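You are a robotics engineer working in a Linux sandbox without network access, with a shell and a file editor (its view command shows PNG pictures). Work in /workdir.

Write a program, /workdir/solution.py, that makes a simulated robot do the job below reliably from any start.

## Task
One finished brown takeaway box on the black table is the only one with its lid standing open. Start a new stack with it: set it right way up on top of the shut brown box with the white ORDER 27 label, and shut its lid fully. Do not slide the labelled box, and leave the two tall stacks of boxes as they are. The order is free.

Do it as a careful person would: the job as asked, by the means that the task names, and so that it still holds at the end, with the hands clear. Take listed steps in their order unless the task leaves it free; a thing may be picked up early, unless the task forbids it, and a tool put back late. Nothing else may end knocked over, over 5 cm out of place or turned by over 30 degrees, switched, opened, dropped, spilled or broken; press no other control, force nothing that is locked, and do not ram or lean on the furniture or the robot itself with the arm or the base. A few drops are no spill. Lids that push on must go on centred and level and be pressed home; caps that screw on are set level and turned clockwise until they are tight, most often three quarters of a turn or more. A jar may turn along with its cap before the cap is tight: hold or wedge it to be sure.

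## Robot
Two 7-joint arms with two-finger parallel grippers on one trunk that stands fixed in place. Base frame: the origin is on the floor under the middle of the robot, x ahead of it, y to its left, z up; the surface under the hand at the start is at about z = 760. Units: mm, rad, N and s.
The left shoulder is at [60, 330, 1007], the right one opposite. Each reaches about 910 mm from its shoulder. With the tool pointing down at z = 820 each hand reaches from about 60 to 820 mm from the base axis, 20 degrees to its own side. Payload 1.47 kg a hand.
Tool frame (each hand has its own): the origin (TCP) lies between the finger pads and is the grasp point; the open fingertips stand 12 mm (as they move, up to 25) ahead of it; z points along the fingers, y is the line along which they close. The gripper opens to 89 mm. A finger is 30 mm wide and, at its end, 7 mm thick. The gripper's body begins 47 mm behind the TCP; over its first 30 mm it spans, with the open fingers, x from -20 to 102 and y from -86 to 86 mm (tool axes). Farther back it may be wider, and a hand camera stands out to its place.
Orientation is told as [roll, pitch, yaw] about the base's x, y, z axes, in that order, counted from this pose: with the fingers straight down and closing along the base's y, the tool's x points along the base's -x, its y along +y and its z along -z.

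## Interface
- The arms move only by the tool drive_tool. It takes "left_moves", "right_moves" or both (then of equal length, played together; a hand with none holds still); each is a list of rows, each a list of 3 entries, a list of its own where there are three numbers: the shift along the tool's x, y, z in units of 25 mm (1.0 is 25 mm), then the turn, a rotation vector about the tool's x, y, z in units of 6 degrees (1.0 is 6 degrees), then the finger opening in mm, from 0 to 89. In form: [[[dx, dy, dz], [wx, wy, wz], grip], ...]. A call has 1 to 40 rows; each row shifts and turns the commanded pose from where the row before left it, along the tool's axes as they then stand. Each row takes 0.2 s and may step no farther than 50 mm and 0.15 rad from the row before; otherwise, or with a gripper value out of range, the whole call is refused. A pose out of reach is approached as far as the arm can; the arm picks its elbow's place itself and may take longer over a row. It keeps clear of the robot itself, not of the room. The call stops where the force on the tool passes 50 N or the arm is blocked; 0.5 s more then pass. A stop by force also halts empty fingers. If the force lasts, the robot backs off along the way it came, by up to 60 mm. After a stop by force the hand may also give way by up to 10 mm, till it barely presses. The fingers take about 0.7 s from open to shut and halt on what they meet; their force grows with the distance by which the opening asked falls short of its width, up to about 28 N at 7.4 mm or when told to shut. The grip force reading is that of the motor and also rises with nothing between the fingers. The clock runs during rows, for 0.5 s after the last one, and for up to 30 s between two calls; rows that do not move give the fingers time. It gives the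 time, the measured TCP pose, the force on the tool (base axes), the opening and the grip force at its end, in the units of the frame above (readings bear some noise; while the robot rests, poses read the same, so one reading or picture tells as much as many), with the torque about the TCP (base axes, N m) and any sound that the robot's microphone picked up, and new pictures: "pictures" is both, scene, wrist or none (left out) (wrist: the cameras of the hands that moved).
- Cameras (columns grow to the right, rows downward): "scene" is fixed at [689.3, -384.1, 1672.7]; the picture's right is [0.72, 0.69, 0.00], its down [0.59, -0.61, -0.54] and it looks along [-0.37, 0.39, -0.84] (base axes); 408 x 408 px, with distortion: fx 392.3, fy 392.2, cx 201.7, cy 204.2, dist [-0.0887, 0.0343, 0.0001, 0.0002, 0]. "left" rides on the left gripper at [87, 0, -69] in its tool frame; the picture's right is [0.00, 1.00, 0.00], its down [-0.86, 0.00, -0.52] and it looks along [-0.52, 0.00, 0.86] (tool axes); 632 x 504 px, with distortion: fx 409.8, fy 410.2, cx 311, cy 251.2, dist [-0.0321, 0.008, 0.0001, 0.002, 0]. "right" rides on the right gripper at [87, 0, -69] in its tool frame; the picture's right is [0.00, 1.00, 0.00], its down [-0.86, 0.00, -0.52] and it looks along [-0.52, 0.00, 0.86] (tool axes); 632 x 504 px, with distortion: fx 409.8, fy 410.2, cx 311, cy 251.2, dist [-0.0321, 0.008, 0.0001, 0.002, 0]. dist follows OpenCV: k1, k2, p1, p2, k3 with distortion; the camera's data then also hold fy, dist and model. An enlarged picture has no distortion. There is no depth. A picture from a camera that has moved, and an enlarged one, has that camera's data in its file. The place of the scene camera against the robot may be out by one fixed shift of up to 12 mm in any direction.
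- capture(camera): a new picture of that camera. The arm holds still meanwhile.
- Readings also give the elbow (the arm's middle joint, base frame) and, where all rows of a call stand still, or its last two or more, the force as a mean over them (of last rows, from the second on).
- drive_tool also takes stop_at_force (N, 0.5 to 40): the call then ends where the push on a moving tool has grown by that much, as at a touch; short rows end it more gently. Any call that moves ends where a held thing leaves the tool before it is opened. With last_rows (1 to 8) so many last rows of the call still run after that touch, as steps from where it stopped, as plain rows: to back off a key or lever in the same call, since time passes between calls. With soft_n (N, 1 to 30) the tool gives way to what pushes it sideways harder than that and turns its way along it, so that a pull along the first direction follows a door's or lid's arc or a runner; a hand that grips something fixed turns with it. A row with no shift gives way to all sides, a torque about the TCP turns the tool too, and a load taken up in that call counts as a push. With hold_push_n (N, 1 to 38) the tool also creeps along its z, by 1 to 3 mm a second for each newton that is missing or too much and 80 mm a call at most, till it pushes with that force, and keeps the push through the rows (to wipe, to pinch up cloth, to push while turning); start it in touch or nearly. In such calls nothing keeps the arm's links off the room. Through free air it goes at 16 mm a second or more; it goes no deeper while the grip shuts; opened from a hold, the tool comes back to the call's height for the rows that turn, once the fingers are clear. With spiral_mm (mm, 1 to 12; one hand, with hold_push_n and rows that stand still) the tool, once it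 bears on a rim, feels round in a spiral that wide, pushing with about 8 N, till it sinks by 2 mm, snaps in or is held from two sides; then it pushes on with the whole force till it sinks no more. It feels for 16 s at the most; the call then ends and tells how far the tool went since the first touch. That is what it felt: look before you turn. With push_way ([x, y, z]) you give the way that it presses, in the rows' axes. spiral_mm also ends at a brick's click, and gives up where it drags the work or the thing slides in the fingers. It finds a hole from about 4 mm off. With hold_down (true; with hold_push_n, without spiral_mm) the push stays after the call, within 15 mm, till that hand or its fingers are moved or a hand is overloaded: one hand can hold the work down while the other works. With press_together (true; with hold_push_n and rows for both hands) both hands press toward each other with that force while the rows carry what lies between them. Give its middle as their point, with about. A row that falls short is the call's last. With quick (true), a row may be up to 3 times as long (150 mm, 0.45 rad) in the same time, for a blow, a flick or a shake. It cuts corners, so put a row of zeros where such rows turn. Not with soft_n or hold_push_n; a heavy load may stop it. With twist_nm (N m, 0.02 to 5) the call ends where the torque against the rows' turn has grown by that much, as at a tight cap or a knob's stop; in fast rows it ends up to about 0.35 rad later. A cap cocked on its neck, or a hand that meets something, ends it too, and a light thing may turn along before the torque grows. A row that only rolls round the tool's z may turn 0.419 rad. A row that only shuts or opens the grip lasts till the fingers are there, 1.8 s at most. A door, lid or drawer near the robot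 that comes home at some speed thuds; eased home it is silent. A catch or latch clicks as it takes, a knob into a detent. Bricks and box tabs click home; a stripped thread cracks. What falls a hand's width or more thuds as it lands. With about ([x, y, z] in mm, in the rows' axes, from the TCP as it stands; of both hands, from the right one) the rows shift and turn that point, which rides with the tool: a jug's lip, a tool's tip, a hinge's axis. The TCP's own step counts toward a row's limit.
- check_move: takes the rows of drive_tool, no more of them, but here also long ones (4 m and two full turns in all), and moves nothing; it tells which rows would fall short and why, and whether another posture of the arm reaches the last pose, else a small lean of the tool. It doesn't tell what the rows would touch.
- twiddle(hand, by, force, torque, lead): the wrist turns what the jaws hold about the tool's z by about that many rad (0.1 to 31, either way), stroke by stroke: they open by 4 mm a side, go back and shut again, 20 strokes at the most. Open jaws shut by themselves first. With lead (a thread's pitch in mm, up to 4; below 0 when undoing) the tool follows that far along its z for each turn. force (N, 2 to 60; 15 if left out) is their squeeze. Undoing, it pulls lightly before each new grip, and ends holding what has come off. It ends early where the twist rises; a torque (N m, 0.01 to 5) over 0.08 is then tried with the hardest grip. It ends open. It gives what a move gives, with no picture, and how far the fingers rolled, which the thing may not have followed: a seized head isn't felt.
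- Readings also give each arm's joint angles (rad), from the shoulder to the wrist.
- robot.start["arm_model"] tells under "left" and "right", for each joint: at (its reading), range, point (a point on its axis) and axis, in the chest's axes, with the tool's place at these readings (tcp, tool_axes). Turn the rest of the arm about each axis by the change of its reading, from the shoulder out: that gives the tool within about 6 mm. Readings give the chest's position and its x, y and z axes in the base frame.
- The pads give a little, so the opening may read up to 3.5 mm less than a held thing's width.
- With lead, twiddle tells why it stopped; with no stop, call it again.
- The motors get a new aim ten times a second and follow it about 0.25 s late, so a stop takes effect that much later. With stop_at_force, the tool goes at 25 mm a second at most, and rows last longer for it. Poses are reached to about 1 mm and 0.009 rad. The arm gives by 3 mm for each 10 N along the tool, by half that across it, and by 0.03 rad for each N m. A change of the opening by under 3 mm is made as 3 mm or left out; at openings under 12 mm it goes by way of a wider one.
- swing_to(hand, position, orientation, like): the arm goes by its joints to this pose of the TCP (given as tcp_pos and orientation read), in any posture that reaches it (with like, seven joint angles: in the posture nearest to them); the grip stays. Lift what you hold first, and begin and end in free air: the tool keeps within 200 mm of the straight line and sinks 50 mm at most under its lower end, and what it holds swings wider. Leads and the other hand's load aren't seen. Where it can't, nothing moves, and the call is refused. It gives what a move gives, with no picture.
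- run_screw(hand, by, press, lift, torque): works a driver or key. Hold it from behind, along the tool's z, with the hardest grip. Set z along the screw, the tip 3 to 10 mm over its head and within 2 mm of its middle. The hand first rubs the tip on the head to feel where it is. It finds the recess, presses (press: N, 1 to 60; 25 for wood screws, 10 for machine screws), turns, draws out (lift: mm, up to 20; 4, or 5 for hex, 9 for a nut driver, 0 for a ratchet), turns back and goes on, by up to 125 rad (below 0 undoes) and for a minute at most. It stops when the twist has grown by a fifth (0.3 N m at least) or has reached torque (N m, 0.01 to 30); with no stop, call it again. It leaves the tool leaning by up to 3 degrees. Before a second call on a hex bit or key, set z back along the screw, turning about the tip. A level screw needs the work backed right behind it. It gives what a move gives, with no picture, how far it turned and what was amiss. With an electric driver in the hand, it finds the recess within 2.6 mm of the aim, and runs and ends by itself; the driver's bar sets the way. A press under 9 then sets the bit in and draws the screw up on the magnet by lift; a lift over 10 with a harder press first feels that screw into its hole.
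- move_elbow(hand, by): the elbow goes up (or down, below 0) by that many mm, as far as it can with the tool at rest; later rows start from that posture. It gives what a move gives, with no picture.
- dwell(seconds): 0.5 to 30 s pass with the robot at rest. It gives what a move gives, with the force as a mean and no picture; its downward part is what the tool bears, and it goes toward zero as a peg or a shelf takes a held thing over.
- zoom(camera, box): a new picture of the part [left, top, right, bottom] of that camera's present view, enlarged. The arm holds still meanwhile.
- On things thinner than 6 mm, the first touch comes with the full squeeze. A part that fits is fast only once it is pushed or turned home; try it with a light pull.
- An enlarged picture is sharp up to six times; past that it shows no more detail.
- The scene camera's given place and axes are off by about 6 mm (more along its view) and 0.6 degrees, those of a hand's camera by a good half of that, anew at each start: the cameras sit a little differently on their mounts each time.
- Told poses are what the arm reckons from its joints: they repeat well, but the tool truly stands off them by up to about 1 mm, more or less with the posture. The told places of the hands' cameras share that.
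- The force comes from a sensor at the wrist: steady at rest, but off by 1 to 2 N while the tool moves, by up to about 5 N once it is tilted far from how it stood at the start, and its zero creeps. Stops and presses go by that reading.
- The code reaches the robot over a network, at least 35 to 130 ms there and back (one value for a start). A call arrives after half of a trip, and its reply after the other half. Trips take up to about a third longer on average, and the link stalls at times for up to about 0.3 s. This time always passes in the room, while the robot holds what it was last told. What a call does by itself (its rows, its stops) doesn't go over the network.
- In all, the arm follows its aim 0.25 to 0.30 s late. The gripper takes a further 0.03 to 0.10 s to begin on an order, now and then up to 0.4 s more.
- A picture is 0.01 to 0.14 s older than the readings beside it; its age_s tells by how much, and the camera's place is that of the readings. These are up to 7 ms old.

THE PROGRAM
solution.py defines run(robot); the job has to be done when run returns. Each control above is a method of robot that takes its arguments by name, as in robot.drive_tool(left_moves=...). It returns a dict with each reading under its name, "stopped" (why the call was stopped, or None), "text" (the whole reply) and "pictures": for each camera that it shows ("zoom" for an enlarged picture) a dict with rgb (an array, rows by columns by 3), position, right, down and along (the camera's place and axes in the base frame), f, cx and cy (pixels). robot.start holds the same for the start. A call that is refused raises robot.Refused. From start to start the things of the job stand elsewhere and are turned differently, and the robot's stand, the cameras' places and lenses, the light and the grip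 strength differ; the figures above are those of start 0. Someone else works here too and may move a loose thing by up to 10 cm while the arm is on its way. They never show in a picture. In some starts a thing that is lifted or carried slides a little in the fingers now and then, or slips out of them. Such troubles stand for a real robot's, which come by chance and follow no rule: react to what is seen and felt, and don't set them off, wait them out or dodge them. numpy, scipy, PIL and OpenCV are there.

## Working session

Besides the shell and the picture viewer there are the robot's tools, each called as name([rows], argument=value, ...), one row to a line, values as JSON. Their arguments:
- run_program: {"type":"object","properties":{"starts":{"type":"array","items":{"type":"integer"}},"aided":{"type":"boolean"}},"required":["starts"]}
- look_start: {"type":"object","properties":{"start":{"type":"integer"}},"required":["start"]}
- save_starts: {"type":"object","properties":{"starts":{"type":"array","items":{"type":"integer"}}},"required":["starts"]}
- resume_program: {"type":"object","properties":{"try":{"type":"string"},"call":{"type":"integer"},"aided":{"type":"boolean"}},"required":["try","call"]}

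Start 0 reads:
t: 0.0
left_tcp_pos: [314.7, 61.5, 1235.9]
left_orientation: [0.0, 0.0, 0.0]
left_ft_force: [0.0, 0.0, 0.0]
left_moment: [0.0, 0.0, 0.0]
left_width: 88.9
left_gripper_force: 0.1
left_joint angles: [0.693, -0.208, 0.094, 1.468, 0.021, 1.88, -2.349]
left_elbow: [50.0, 332.0, 1304.0]
right_tcp_pos: [335.6, -201.8, 1229.3]
right_orientation: [0.002, 0.0, 0.0]
right_ft_force: [0.0, 0.0, 0.0]
right_moment: [0.0, 0.0, 0.0]
right_width: 88.9
right_gripper_force: 0.1
right_joint angles: [1.326, -0.539, -0.513, 1.667, -0.274, 1.943, -2.367]
right_elbow: [57.9, -443.9, 1282.0]
chest position: [-0.0, 0.2, 1007.1]
chest axes: [[1.0, -0.0002, 0.0], [0.0002, 1.0, 0.0], [0.0, 0.0, 1.0]]
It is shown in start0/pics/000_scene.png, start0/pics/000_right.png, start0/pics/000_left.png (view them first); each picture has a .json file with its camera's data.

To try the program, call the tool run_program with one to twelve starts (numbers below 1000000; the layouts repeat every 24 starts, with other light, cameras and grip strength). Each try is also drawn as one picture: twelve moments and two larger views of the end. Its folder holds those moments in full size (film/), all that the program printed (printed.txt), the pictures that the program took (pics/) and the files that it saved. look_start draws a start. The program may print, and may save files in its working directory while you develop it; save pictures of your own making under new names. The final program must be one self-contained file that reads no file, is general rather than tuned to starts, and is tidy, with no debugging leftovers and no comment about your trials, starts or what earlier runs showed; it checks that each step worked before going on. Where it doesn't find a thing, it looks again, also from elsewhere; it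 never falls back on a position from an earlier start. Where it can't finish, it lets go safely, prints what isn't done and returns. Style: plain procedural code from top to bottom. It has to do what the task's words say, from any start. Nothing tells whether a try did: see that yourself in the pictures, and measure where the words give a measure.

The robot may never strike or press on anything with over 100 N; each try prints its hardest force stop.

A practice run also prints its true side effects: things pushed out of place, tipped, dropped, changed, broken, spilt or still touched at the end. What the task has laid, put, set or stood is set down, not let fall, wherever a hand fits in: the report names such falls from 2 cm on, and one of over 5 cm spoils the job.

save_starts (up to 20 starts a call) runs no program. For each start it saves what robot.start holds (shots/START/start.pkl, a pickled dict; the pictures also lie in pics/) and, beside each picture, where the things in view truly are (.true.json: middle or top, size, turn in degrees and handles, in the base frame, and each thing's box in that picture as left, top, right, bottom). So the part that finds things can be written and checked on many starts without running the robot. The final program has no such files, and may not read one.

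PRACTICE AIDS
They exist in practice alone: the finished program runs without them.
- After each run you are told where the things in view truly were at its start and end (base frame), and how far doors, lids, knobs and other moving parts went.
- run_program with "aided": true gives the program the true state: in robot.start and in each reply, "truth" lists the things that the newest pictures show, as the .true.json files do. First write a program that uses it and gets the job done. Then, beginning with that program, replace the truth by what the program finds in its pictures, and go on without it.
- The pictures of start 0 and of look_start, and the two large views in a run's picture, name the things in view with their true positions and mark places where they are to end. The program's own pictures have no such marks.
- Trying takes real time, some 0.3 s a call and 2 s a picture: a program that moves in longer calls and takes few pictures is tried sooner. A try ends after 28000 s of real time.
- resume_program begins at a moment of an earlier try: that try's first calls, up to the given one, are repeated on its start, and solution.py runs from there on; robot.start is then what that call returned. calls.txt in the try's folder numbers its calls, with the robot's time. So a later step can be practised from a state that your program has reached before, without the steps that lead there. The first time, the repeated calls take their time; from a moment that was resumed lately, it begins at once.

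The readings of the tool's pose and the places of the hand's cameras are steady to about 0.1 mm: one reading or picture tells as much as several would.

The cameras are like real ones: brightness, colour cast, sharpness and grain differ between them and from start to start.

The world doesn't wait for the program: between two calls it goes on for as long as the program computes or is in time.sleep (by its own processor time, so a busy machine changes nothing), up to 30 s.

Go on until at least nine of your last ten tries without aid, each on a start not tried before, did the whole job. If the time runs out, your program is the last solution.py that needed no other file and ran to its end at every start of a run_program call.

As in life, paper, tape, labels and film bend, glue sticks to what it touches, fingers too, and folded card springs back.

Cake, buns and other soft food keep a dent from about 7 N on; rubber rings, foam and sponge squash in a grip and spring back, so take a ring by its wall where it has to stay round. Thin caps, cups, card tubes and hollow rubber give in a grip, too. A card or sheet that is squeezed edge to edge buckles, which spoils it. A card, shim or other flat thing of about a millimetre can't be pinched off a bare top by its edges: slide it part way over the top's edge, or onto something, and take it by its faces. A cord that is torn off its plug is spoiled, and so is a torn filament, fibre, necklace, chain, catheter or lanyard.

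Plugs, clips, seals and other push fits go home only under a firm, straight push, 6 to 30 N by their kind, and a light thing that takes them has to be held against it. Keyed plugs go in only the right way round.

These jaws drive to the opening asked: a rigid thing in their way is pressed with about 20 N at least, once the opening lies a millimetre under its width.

```bash
cd /workdir; ls -laR . | head -50; cat start0/pics/*.json; nproc; free -g; python3 -c "import cv2, scipy, numpy; print(cv2.__version__, scipy.__version__, numpy.__version__)"; pip list 2>/dev/null
```

```text
.:
total 16
drwxr-xr-x  4 agent agent 4096 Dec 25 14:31 .
drwxr-xr-x 22 root  root  4096 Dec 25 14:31 ..
drwxr-xr-x  2 agent agent 4096 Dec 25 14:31 pics
drwxr-xr-x  3 agent agent 4096 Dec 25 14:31 start0

./pics:
total 8
drwxr-xr-x 2 agent agent 4096 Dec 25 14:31 .
drwxr-xr-x 4 agent agent 4096 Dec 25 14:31 ..

./start0:
total 12
drwxr-xr-x 3 agent agent 4096 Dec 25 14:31 .
drwxr-xr-x 4 agent agent 4096 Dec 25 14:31 ..
drwxr-xr-x 2 agent agent 4096 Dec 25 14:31 pics

./start0/pics:
total 1100
drwxr-xr-x 2 agent agent   4096 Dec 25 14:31 .
drwxr-xr-x 3 agent agent   4096 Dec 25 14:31 ..
-rw-r--r-- 1 agent agent    266 Jan  1  1970 000_left.json
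-rw-r--r-- 1 agent agent 427287 Jan  1  1970 000_left.png
-rw-r--r-- 1 agent agent    268 Jan  1  1970 000_right.json
-rw-r--r-- 1 agent agent 430237 Jan  1  1970 000_right.png
-rw-r--r-- 1 agent agent    272 Jan  1  1970 000_scene.json
-rw-r--r-- 1 agent agent 238537 Jan  1  1970 000_scene.png
{"position": [227.8, 61.8, 1305.4], "right": [-0.0, 1.0, -0.002], "down": [0.8554, 0.0011, 0.5179], "along": [0.5179, -0.0017, -0.8554], "f": 409.8, "cx": 311.0, "cy": 251.2, "fy": 410.2, "dist": [-0.0321, 0.008, 0.0001, 0.002, 0], "model": "radial", "age_s": 0.033}{"position": [248.4, -201.5, 1297.8], "right": [0.0, 1.0, -0.0002], "down": [0.8551, 0.0001, 0.5186], "along": [0.5186, -0.0002, -0.8551], "f": 409.8, "cx": 311.0, "cy": 251.2, "fy": 410.2, "dist": [-0.0321, 0.008, 0.0001, 0.002, 0], "model": "radial", "age_s": 0.022}{"position": [689.3, -384.1, 1672.7], "right": [0.7192, 0.6948, 0.0], "down": [0.5864, -0.607, -0.5364], "along": [-0.3727, 0.3857, -0.844], "f": 392.3, "cx": 201.7, "cy": 204.2, "fy": 392.2, "dist": [-0.0887, 0.0343, 0.0001, 0.0002, 0], "model": "radial", "age_s": 0.044}2
               total        used        free      shared  buff/cache   available
Mem:               3           0           3           0           0           3
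Swap:              0           0           0
4.12.0 1.16.1 2.3.5
```

View /workdir/start0/pics/000_scene.png

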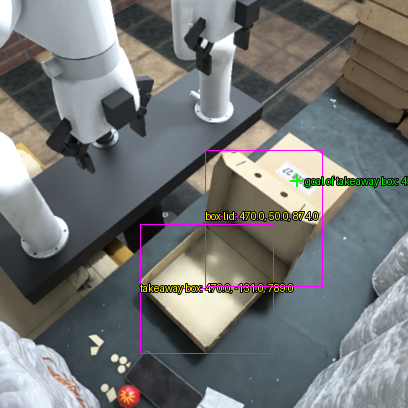

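View /workdir/start0/pics/000_right.png

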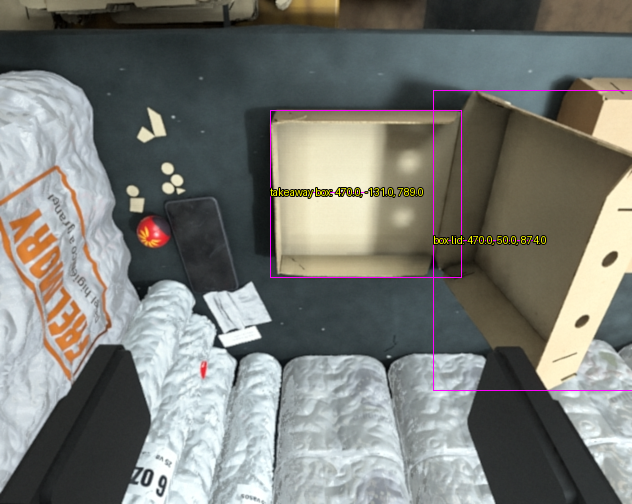

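View /workdir/start0/pics/000_left.png

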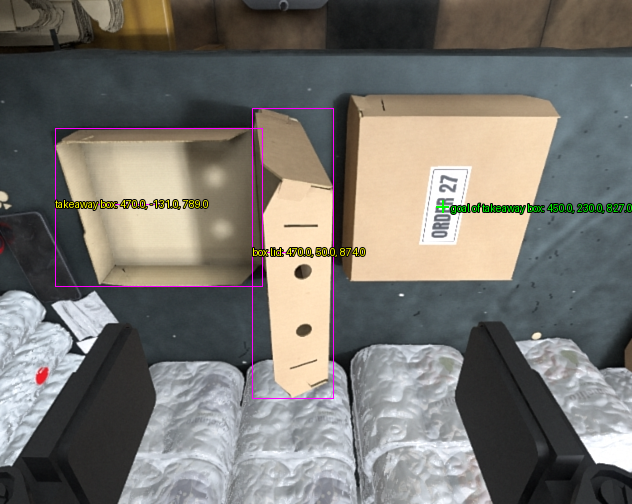

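save_starts(starts=[0,1,2,3,4,5,6,7,8,9,10,11])

```text
shots/0: start.pkl, pics/000_scene.true.json, pics/000_right.true.json, pics/000_left.true.json
shots/1: start.pkl, pics/000_scene.true.json, pics/000_right.true.json, pics/000_left.true.json
shots/2: start.pkl, pics/000_scene.true.json, pics/000_right.true.json, pics/000_left.true.json
shots/3: start.pkl, pics/000_scene.true.json, pics/000_right.true.json, pics/000_left.true.json
shots/4: start.pkl, pics/000_scene.true.json, pics/000_right.true.json, pics/000_left.true.json
shots/5: start.pkl, pics/000_scene.true.json, pics/000_right.true.json, pics/000_left.true.json
shots/6: start.pkl, pics/000_scene.true.json, pics/000_right.true.json, pics/000_left.true.json
shots/7: start.pkl, pics/000_scene.true.json, pics/000_right.true.json, pics/000_left.true.json
shots/8: start.pkl, pics/000_scene.true.json, pics/000_right.true.json, pics/000_left.true.json
shots/9: start.pkl, pics/000_scene.true.json, pics/000_right.true.json, pics/000_left.true.json
shots/10: start.pkl, pics/000_scene.true.json, pics/000_right.true.json, pics/000_left.true.json
shots/11: start.pkl, pics/000_scene.true.json, pics/000_right.true.json, pics/000_left.true.json
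```

look_start(start=1)

```text
t: 0.0
left_tcp_pos: [388.8, 50.7, 1203.3]
left_orientation: [0.0, -0.001, 0.0]
left_ft_force: [0.0, 0.0, 0.0]
left_moment: [0.0, 0.0, 0.0]
left_width: 88.8
left_gripper_force: 0.0
left_joint angles: [0.632, -0.056, 0.068, 1.414, 0.003, 1.782, -2.44]
left_elbow: [87.1, 306.1, 1302.0]
right_tcp_pos: [310.5, -238.5, 1232.1]
right_orientation: [0.002, 0.0, 0.0]
right_ft_force: [0.0, 0.0, 0.0]
right_moment: [0.0, 0.0, 0.0]
right_width: 88.8
right_gripper_force: 0.1
right_joint angles: [1.183, -0.632, -0.421, 1.73, -0.265, 1.986, -2.414]
right_elbow: [28.9, -461.9, 1271.9]
chest position: [0.1, -0.1, 1007.1]
chest axes: [[1.0, -0.0002, 0.0], [0.0002, 1.0, 0.0], [0.0, 0.0, 1.0]]
pictures: runs/002_start1/pics/000_scene.png, runs/002_start1/pics/000_right.png, runs/002_start1/pics/000_left.png
```

```bash
cd /workdir; for i in 0 1 2; do for c in scene right left; do echo $i $c; cat shots/$i/pics/000_$c.true.json; echo; done; done; python3 -c "
import pickle
d=pickle.load(open('shots/0/start.pkl','rb'))
for k,v in d.items():
    if k=='pictures':
        for c,p in v.items(): print(c,{a:(b if a!='rgb' else b.shape) for a,b in p.items()})
    else: print(k,v)
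"
```

```text
0 scene
{"time_s": 0.0, "things": [{"name": "takeaway box", "centre": [470.0, -131.0, 789.0], "size": [234.0, 219.0, 58.0], "yaw": 90.0, "tilt": 0, "foot_top_z": [760.0, 818.0], "box": [140, 224, 273, 353]}, {"name": "box lid", "centre": [470.0, 50.0, 874.0], "handles": [[470.0, 32.0, 1002.0]], "moves": "turns", "axis": [-1.0, 0.0, 0.0], "pivot": [470.0, -14.0, 761.0], "now": 98.0, "shut_open": [0.0, 98.0], "box": [205, 150, 322, 286]}]}
0 right
{"time_s": 0.0, "things": [{"name": "takeaway box", "centre": [470.0, -131.0, 789.0], "size": [234.0, 219.0, 58.0], "yaw": 90.0, "tilt": 0, "foot_top_z": [760.0, 818.0], "box": [270, 110, 461, 277]}, {"name": "box lid", "centre": [470.0, 50.0, 874.0], "handles": [[470.0, 32.0, 1002.0]], "moves": "turns", "axis": [-1.0, 0.0, 0.0], "pivot": [470.0, -14.0, 761.0], "now": 98.0, "shut_open": [0.0, 98.0], "box": [433, 90, 635, 390]}]}
0 left
{"time_s": 0.0, "things": [{"name": "takeaway box", "centre": [470.0, -131.0, 789.0], "size": [234.0, 219.0, 58.0], "yaw": 90.0, "tilt": 0, "foot_top_z": [760.0, 818.0], "box": [55, 128, 262, 286]}, {"name": "box lid", "centre": [470.0, 50.0, 874.0], "handles": [[470.0, 32.0, 1002.0]], "moves": "turns", "axis": [-1.0, 0.0, 0.0], "pivot": [470.0, -14.0, 761.0], "now": 98.0, "shut_open": [0.0, 98.0], "box": [252, 108, 333, 398]}]}
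1 scene
{"time_s": 0.0, "things": [{"name": "takeaway box", "centre": [570.0, -181.0, 789.0], "size": [234.0, 219.0, 58.0], "yaw": 90.0, "tilt": 0, "foot_top_z": [760.0, 818.0], "box": [164, 235, 296, 362]}, {"name": "box lid", "centre": [570.0, 0.0, 874.0], "handles": [[570.0, -18.0, 1002.0]], "moves": "turns", "axis": [-1.0, 0.0, 0.0], "pivot": [570.0, -64.0, 761.0], "now": 98.0, "shut_open": [0.0, 98.0], "box": [214, 152, 337, 282]}, {"name": "box lid", "centre": [550.0, 184.0, 808.0], "handles": [[550.0, 307.0, 773.0]], "moves": "turns", "axis": [1.0, 0.0, 0.0], "pivot": [550.0, 63.0, 761.0], "now": -0.0, "shut_open": [0.0, 98.0], "box": [262, 145, 348, 213]}]}
1 right
{"time_s": 0.0, "things": [{"name": "takeaway box", "centre": [570.0, -181.0, 789.0], "size": [234.0, 219.0, 58.0], "yaw": 90.0, "tilt": 0, "foot_top_z": [760.0, 818.0], "box": [268, 195, 436, 336]}, {"name": "box lid", "centre": [570.0, 0.0, 874.0], "handles": [[570.0, -18.0, 1002.0]], "moves": "turns", "axis": [-1.0, 0.0, 0.0], "pivot": [570.0, -64.0, 761.0], "now": 98.0, "shut_open": [0.0, 98.0], "box": [416, 177, 604, 450]}, {"name": "box lid", "centre": [550.0, 184.0, 808.0], "handles": [[550.0, 307.0, 773.0]], "moves": "turns", "axis": [1.0, 0.0, 0.0], "pivot": [550.0, 63.0, 761.0], "now": -0.0, "shut_open": [0.0, 98.0], "box": [518, 168, 636, 332]}]}
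1 left
{"time_s": 0.0, "things": [{"name": "takeaway box", "centre": [570.0, -181.0, 789.0], "size": [234.0, 219.0, 58.0], "yaw": 90.0, "tilt": 0, "foot_top_z": [760.0, 818.0], "box": [14, 151, 230, 312]}, {"name": "box lid", "centre": [570.0, 0.0, 874.0], "handles": [[570.0, -18.0, 1002.0]], "moves": "turns", "axis": [-1.0, 0.0, 0.0], "pivot": [570.0, -64.0, 761.0], "now": 98.0, "shut_open": [0.0, 98.0], "box": [212, 130, 295, 437]}, {"name": "box lid", "centre": [550.0, 184.0, 808.0], "handles": [[550.0, 307.0, 773.0]], "moves": "turns", "axis": [1.0, 0.0, 0.0], "pivot": [550.0, 63.0, 761.0], "now": -0.0, "shut_open": [0.0, 98.0], "box": [318, 117, 540, 307]}]}
2 scene
{"time_s": 0.0, "things": [{"name": "takeaway box", "centre": [520.0, -81.0, 789.0], "size": [234.0, 219.0, 58.0], "yaw": 90.0, "tilt": 0, "foot_top_z": [760.0, 818.0], "box": [102, 231, 227, 350]}, {"name": "box lid", "centre": [520.0, 100.0, 874.0], "handles": [[520.0, 82.0, 1002.0]], "moves": "turns", "axis": [-1.0, 0.0, 0.0], "pivot": [520.0, 36.0, 761.0], "now": 98.0, "shut_open": [0.0, 98.0], "box": [202, 166, 288, 332]}, {"name": "box lid", "centre": [523.0, 253.0, 808.0], "handles": [[516.0, 130.0, 773.0]], "moves": "turns", "axis": [-1.0, 0.06, 0.0], "pivot": [530.0, 373.0, 761.0], "now": -0.0, "shut_open": [0.0, 98.0], "box": [262, 197, 373, 317]}, {"name": "cardboard scrap", "centre": [431.0, -360.0, 761.0], "size": [38.0, 44.0, 2.0], "yaw": -90.0, "tilt": 0, "foot_top_z": [760.0, 762.0], "box": [30, 277, 47, 296]}, {"name": "cardboard disc", "centre": [490.0, -346.0, 761.0], "size": [16.0, 16.0, 2.0], "yaw": -90.0, "tilt": 0, "foot_top_z": [760.0, 762.0], "box": [42, 303, 49, 311]}, {"name": "cardboard disc", "centre": [506.0, -336.0, 761.0], "size": [16.0, 16.0, 2.0], "yaw": -90.0, "tilt": 0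, "foot_top_z": [760.0, 762.0], "box": [47, 310, 55, 317]}, {"name": "sleeve of 6 oz foam cups", "centre": [709.0, -378.0, 975.0], "size": [72.0, 72.0, 430.0], "yaw": -90.0, "tilt": 0, "foot_top_z": [760.0, 1190.0], "box": [-7, 360, 57, 413]}, {"name": "cardboard scrap", "centre": [522.0, -332.0, 761.0], "size": [12.0, 9.0, 2.0], "yaw": -90.0, "tilt": 0, "foot_top_z": [760.0, 762.0]}, {"name": "cardboard disc", "centre": [518.0, -350.0, 761.0], "size": [16.0, 16.0, 2.0], "yaw": -90.0, "tilt": 0, "foot_top_z": [760.0, 762.0], "box": [41, 316, 48, 323]}]}
2 right
{"time_s": 0.0, "things": [{"name": "takeaway box", "centre": [520.0, -81.0, 789.0], "size": [234.0, 219.0, 58.0], "yaw": 90.0, "tilt": 0, "foot_top_z": [760.0, 818.0], "box": [309, 166, 509, 338]}, {"name": "box lid", "centre": [520.0, 100.0, 874.0], "handles": [[520.0, 82.0, 1002.0]], "moves": "turns", "axis": [-1.0, 0.0, 0.0], "pivot": [520.0, 36.0, 761.0], "now": 98.0, "shut_open": [0.0, 98.0], "box": [472, 145, 636, 473]}, {"name": "box lid", "centre": [523.0, 253.0, 808.0], "handles": [[516.0, 130.0, 773.0]], "moves": "turns", "axis": [-1.0, 0.06, 0.0], "pivot": [530.0, 373.0, 761.0], "now": -0.0, "shut_open": [0.0, 98.0], "box": [590, 148, 636, 196]}, {"name": "cardboard scrap", "centre": [431.0, -360.0, 761.0], "size": [38.0, 44.0, 2.0], "yaw": -90.0, "tilt": 0, "foot_top_z": [760.0, 762.0], "box": [160, 165, 191, 200]}, {"name": "cardboard disc", "centre": [490.0, -346.0, 761.0], "size": [16.0, 16.0, 2.0], "yaw": -90.0, "tilt": 0, "foot_top_z": [760.0, 762.0], "box": [185, 220, 198, 232]}, {"name": "cardboard disc", "centre": [506.0, -336.0, 761.0], "size": [16.0, 16.0, 2.0], "yaw": -90.0, "tilt": 0, "foot_top_z": [760.0, 762.0], "box": [195, 232, 208, 243]}, {"name": "sleeve of 6 oz foam cups", "centre":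 [709.0, -378.0, 975.0], "size": [72.0, 72.0, 430.0], "yaw": -90.0, "tilt": 0, "foot_top_z": [760.0, 1190.0], "box": [129, 335, 219, 511]}, {"name": "cardboard scrap", "centre": [522.0, -332.0, 761.0], "size": [12.0, 9.0, 2.0], "yaw": -90.0, "tilt": 0, "foot_top_z": [760.0, 762.0], "box": [201, 245, 211, 251]}, {"name": "cardboard disc", "centre": [518.0, -350.0, 761.0], "size": [16.0, 16.0, 2.0], "yaw": -90.0, "tilt": 0, "foot_top_z": [760.0, 762.0], "box": [186, 240, 198, 251]}]}
2 left
{"time_s": 0.0, "things": [{"name": "takeaway box", "centre": [520.0, -81.0, 789.0], "size": [234.0, 219.0, 58.0], "yaw": 90.0, "tilt": 0, "foot_top_z": [760.0, 818.0], "box": [-11, 140, 234, 323]}, {"name": "box lid", "centre": [520.0, 100.0, 874.0], "handles": [[520.0, 82.0, 1002.0]], "moves": "turns", "axis": [-1.0, 0.0, 0.0], "pivot": [520.0, 36.0, 761.0], "now": 98.0, "shut_open": [0.0, 98.0], "box": [216, 117, 311, 474]}, {"name": "box lid", "centre": [523.0, 253.0, 808.0], "handles": [[516.0, 130.0, 773.0]], "moves": "turns", "axis": [-1.0, 0.06, 0.0], "pivot": [530.0, 373.0, 761.0], "now": -0.0, "shut_open": [0.0, 98.0], "box": [307, 118, 552, 335]}, {"name": "cardboard scrap", "centre": [431.0, -360.0, 761.0], "size": [38.0, 44.0, 2.0], "yaw": -90.0, "tilt": 0, "foot_top_z": [760.0, 762.0]}, {"name": "cardboard disc", "centre": [490.0, -346.0, 761.0], "size": [16.0, 16.0, 2.0], "yaw": -90.0, "tilt": 0, "foot_top_z": [760.0, 762.0]}, {"name": "cardboard disc", "centre": [506.0, -336.0, 761.0], "size": [16.0, 16.0, 2.0], "yaw": -90.0, "tilt": 0, "foot_top_z": [760.0, 762.0]}, {"name": "sleeve of 6 oz foam cups", "centre": [709.0, -378.0, 975.0], "size": [72.0, 72.0, 430.0], "yaw": -90.0, "tilt": 0, "foot_top_z": [760.0, 1190.0], "box": [-11, 332, -2, 360]}, {"name": "cardboard scrap",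 "centre": [522.0, -332.0, 761.0], "size": [12.0, 9.0, 2.0], "yaw": -90.0, "tilt": 0, "foot_top_z": [760.0, 762.0]}, {"name": "cardboard disc", "centre": [518.0, -350.0, 761.0], "size": [16.0, 16.0, 2.0], "yaw": -90.0, "tilt": 0, "foot_top_z": [760.0, 762.0]}]}
stopped None
text t: 0.0
left_tcp_pos: [314.7, 61.5, 1235.9]
left_orientation: [0.0, 0.0, 0.0]
left_ft_force: [0.0, 0.0, 0.0]
left_moment: [0.0, 0.0, 0.0]
left_width: 88.9
left_gripper_force: 0.1
left_joint angles: [0.693, -0.208, 0.094, 1.468, 0.021, 1.88, -2.349]
left_elbow: [50.0, 332.0, 1304.0]
right_tcp_pos: [335.6, -201.8, 1229.3]
right_orientation: [0.002, 0.0, 0.0]
right_ft_force: [0.0, 0.0, 0.0]
right_moment: [0.0, 0.0, 0.0]
right_width: 88.9
right_gripper_force: 0.1
right_joint angles: [1.326, -0.539, -0.513, 1.667, -0.274, 1.943, -2.367]
right_elbow: [57.9, -443.9, 1282.0]
chest position: [-0.0, 0.2, 1007.1]
chest axes: [[1.0, -0.0002, 0.0], [0.0002, 1.0, 0.0], [0.0, 0.0, 1.0]]
t 0.0
left_tcp_pos [314.7, 61.5, 1235.9]
left_orientation [0.0, 0.0, 0.0]
left_ft_force [0.0, 0.0, 0.0]
left_moment [0.0, 0.0, 0.0]
left_width 88.9
left_gripper_force 0.1
left_joint angles [0.693, -0.208, 0.094, 1.468, 0.021, 1.88, -2.349]
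left_elbow [50.0, 332.0, 1304.0]
right_tcp_pos [335.6, -201.8, 1229.3]
right_orientation [0.002, 0.0, 0.0]
right_ft_force [0.0, 0.0, 0.0]
right_moment [0.0, 0.0, 0.0]
right_width 88.9
right_gripper_force 0.1
right_joint angles [1.326, -0.539, -0.513, 1.667, -0.274, 1.943, -2.367]
right_elbow [57.9, -443.9, 1282.0]
chest position [-0.0, 0.2, 1007.1]
chest axes [[1.0, -0.0002, 0.0], [0.0002, 1.0, 0.0], [0.0, 0.0, 1.0]]
scene {'position': array([ 689.3, -384.1, 1672.7]), 'right': array([0.7192, 0.6948, 0.    ]), 'down': array([ 0.5864, -0.607 , -0.5364]), 'along': array([-0.3727,  0.3857, -0.844 ]), 'f': 392.3, 'cx': 201.7, 'cy': 204.2, 'fy': 392.2, 'dist': array([-0.0887,  0.0343,  0.0001,  0.0002,  0.    ]), 'model': 'radial', 'age_s': 0.044, 'rgb': (408, 408, 3)}
right {'position': array([ 248.4, -201.5, 1297.8]), 'right': array([ 0.e+00,  1.e+00, -2.e-04]), 'down': array([8.551e-01, 1.000e-04, 5.186e-01]), 'along': array([ 5.186e-01, -2.000e-04, -8.551e-01]), 'f': 409.8, 'cx': 311.0, 'cy': 251.2, 'fy': 410.2, 'dist': array([-0.0321,  0.008 ,  0.0001,  0.002 ,  0.    ]), 'model': 'radial', 'age_s': 0.022, 'rgb': (504, 632, 3)}
left {'position': array([ 227.8,   61.8, 1305.4]), 'right': array([-0.   ,  1.   , -0.002]), 'down': array([0.8554, 0.0011, 0.5179]), 'along': array([ 0.5179, -0.0017, -0.8554]), 'f': 409.8, 'cx': 311.0, 'cy': 251.2, 'fy': 410.2, 'dist': array([-0.0321,  0.008 ,  0.0001,  0.002 ,  0.    ]), 'model': 'radial', 'age_s': 0.033, 'rgb': (504, 632, 3)}
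arm_model {'left': {'at': [0.69307, -0.20769, 0.09407, 1.46747, 0.02094, 1.88024, -2.34956], 'range': [[-3.05433, 3.05433], [-2.02458, 2.05949], [-3.05433, 3.05433], [-0.05236, 3.15905], [-3.05433, 3.05433], [-1.65806, 3.10669], [-3.05433, 3.05433]], 'point': [[60.0, 330.0, 0.0], [60.0, 330.0, 0.0], [13.5, 368.6, 286.7], [49.7, 332.1, 297.5], [261.3, 115.8, 475.7], [261.3, 115.8, 475.7], [314.7, 61.7, 378.8]], 'axis': [[0.0, 0.0, -1.0], [0.639, 0.7692, 0.0], [0.1586, -0.1317, -0.9785], [0.7068, 0.7071, 0.0194], [-0.6694, 0.6774, -0.305], [0.7114, 0.7028, -0.0006], [0.0001, 0.0007, 1.0]], 'slides': [False, False, False, False, False, False, False], 'tcp': [314.6, 61.6, 229.0], 'tool_axes': [[-1.0, -0.0005, 0.0001], [-0.0005, 1.0, -0.0007], [-0.0001, -0.0007, -1.0]]}, 'right': {'at': [1.32662, -0.54018, -0.51243, 1.66661, -0.27367, 1.94238, -2.36667], 'range': [[-3.05433, 3.05433], [-2.02458, 2.05949], [-3.05433, 3.05433], [-0.05236, 3.15905], [-3.05433, 3.05433], [-1.65806, 3.10669], [-3.05433, 3.05433]], 'point': [[60.0, -330.0, 0.0], [60.0, -330.0, 0.0], [23.6, -476.2, 251.3], [58.0, -444.4, 274.8], [281.2, -255.1, 469.0], [281.2, -255.1, 469.0], [335.5, -201.8, 372.1]], 'axis': [[0.0, 0.0, 1.0], [-0.9704, 0.2417, 0.0], [-0.1243, -0.499, 0.8576], [-0.7441, 0.6187, 0.2522], [0.6653, 0.6517, 0.3642], [-0.6999, 0.7142, 0.0005], [0.0005, 0.0012, -1.0]], 'slides': [False, False, False, False, False, False, False], 'tcp': [335.6, -201.7, 222.3], 'tool_axes': [[-1.0, -0.0003, -0.0005], [-0.0003, 1.0, 0.0012], [0.0005, 0.0012, -1.0]]}}
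```

save_starts(starts=[12,13,14,15,16,17,18,19,20,21,22,23])

```text
shots/12: start.pkl, pics/000_scene.true.json, pics/000_right.true.json, pics/000_left.true.json
shots/13: start.pkl, pics/000_scene.true.json, pics/000_right.true.json, pics/000_left.true.json
shots/14: start.pkl, pics/000_scene.true.json, pics/000_right.true.json, pics/000_left.true.json
shots/15: start.pkl, pics/000_scene.true.json, pics/000_right.true.json, pics/000_left.true.json
shots/16: start.pkl, pics/000_scene.true.json, pics/000_right.true.json, pics/000_left.true.json
shots/17: start.pkl, pics/000_scene.true.json, pics/000_right.true.json, pics/000_left.true.json
shots/18: start.pkl, pics/000_scene.true.json, pics/000_right.true.json, pics/000_left.true.json
shots/19: start.pkl, pics/000_scene.true.json, pics/000_right.true.json, pics/000_left.true.json
shots/20: start.pkl, pics/000_scene.true.json, pics/000_right.true.json, pics/000_left.true.json
shots/21: start.pkl, pics/000_scene.true.json, pics/000_right.true.json, pics/000_left.true.json
shots/22: start.pkl, pics/000_scene.true.json, pics/000_right.true.json, pics/000_left.true.json
shots/23: start.pkl, pics/000_scene.true.json, pics/000_right.true.json, pics/000_left.true.json
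```

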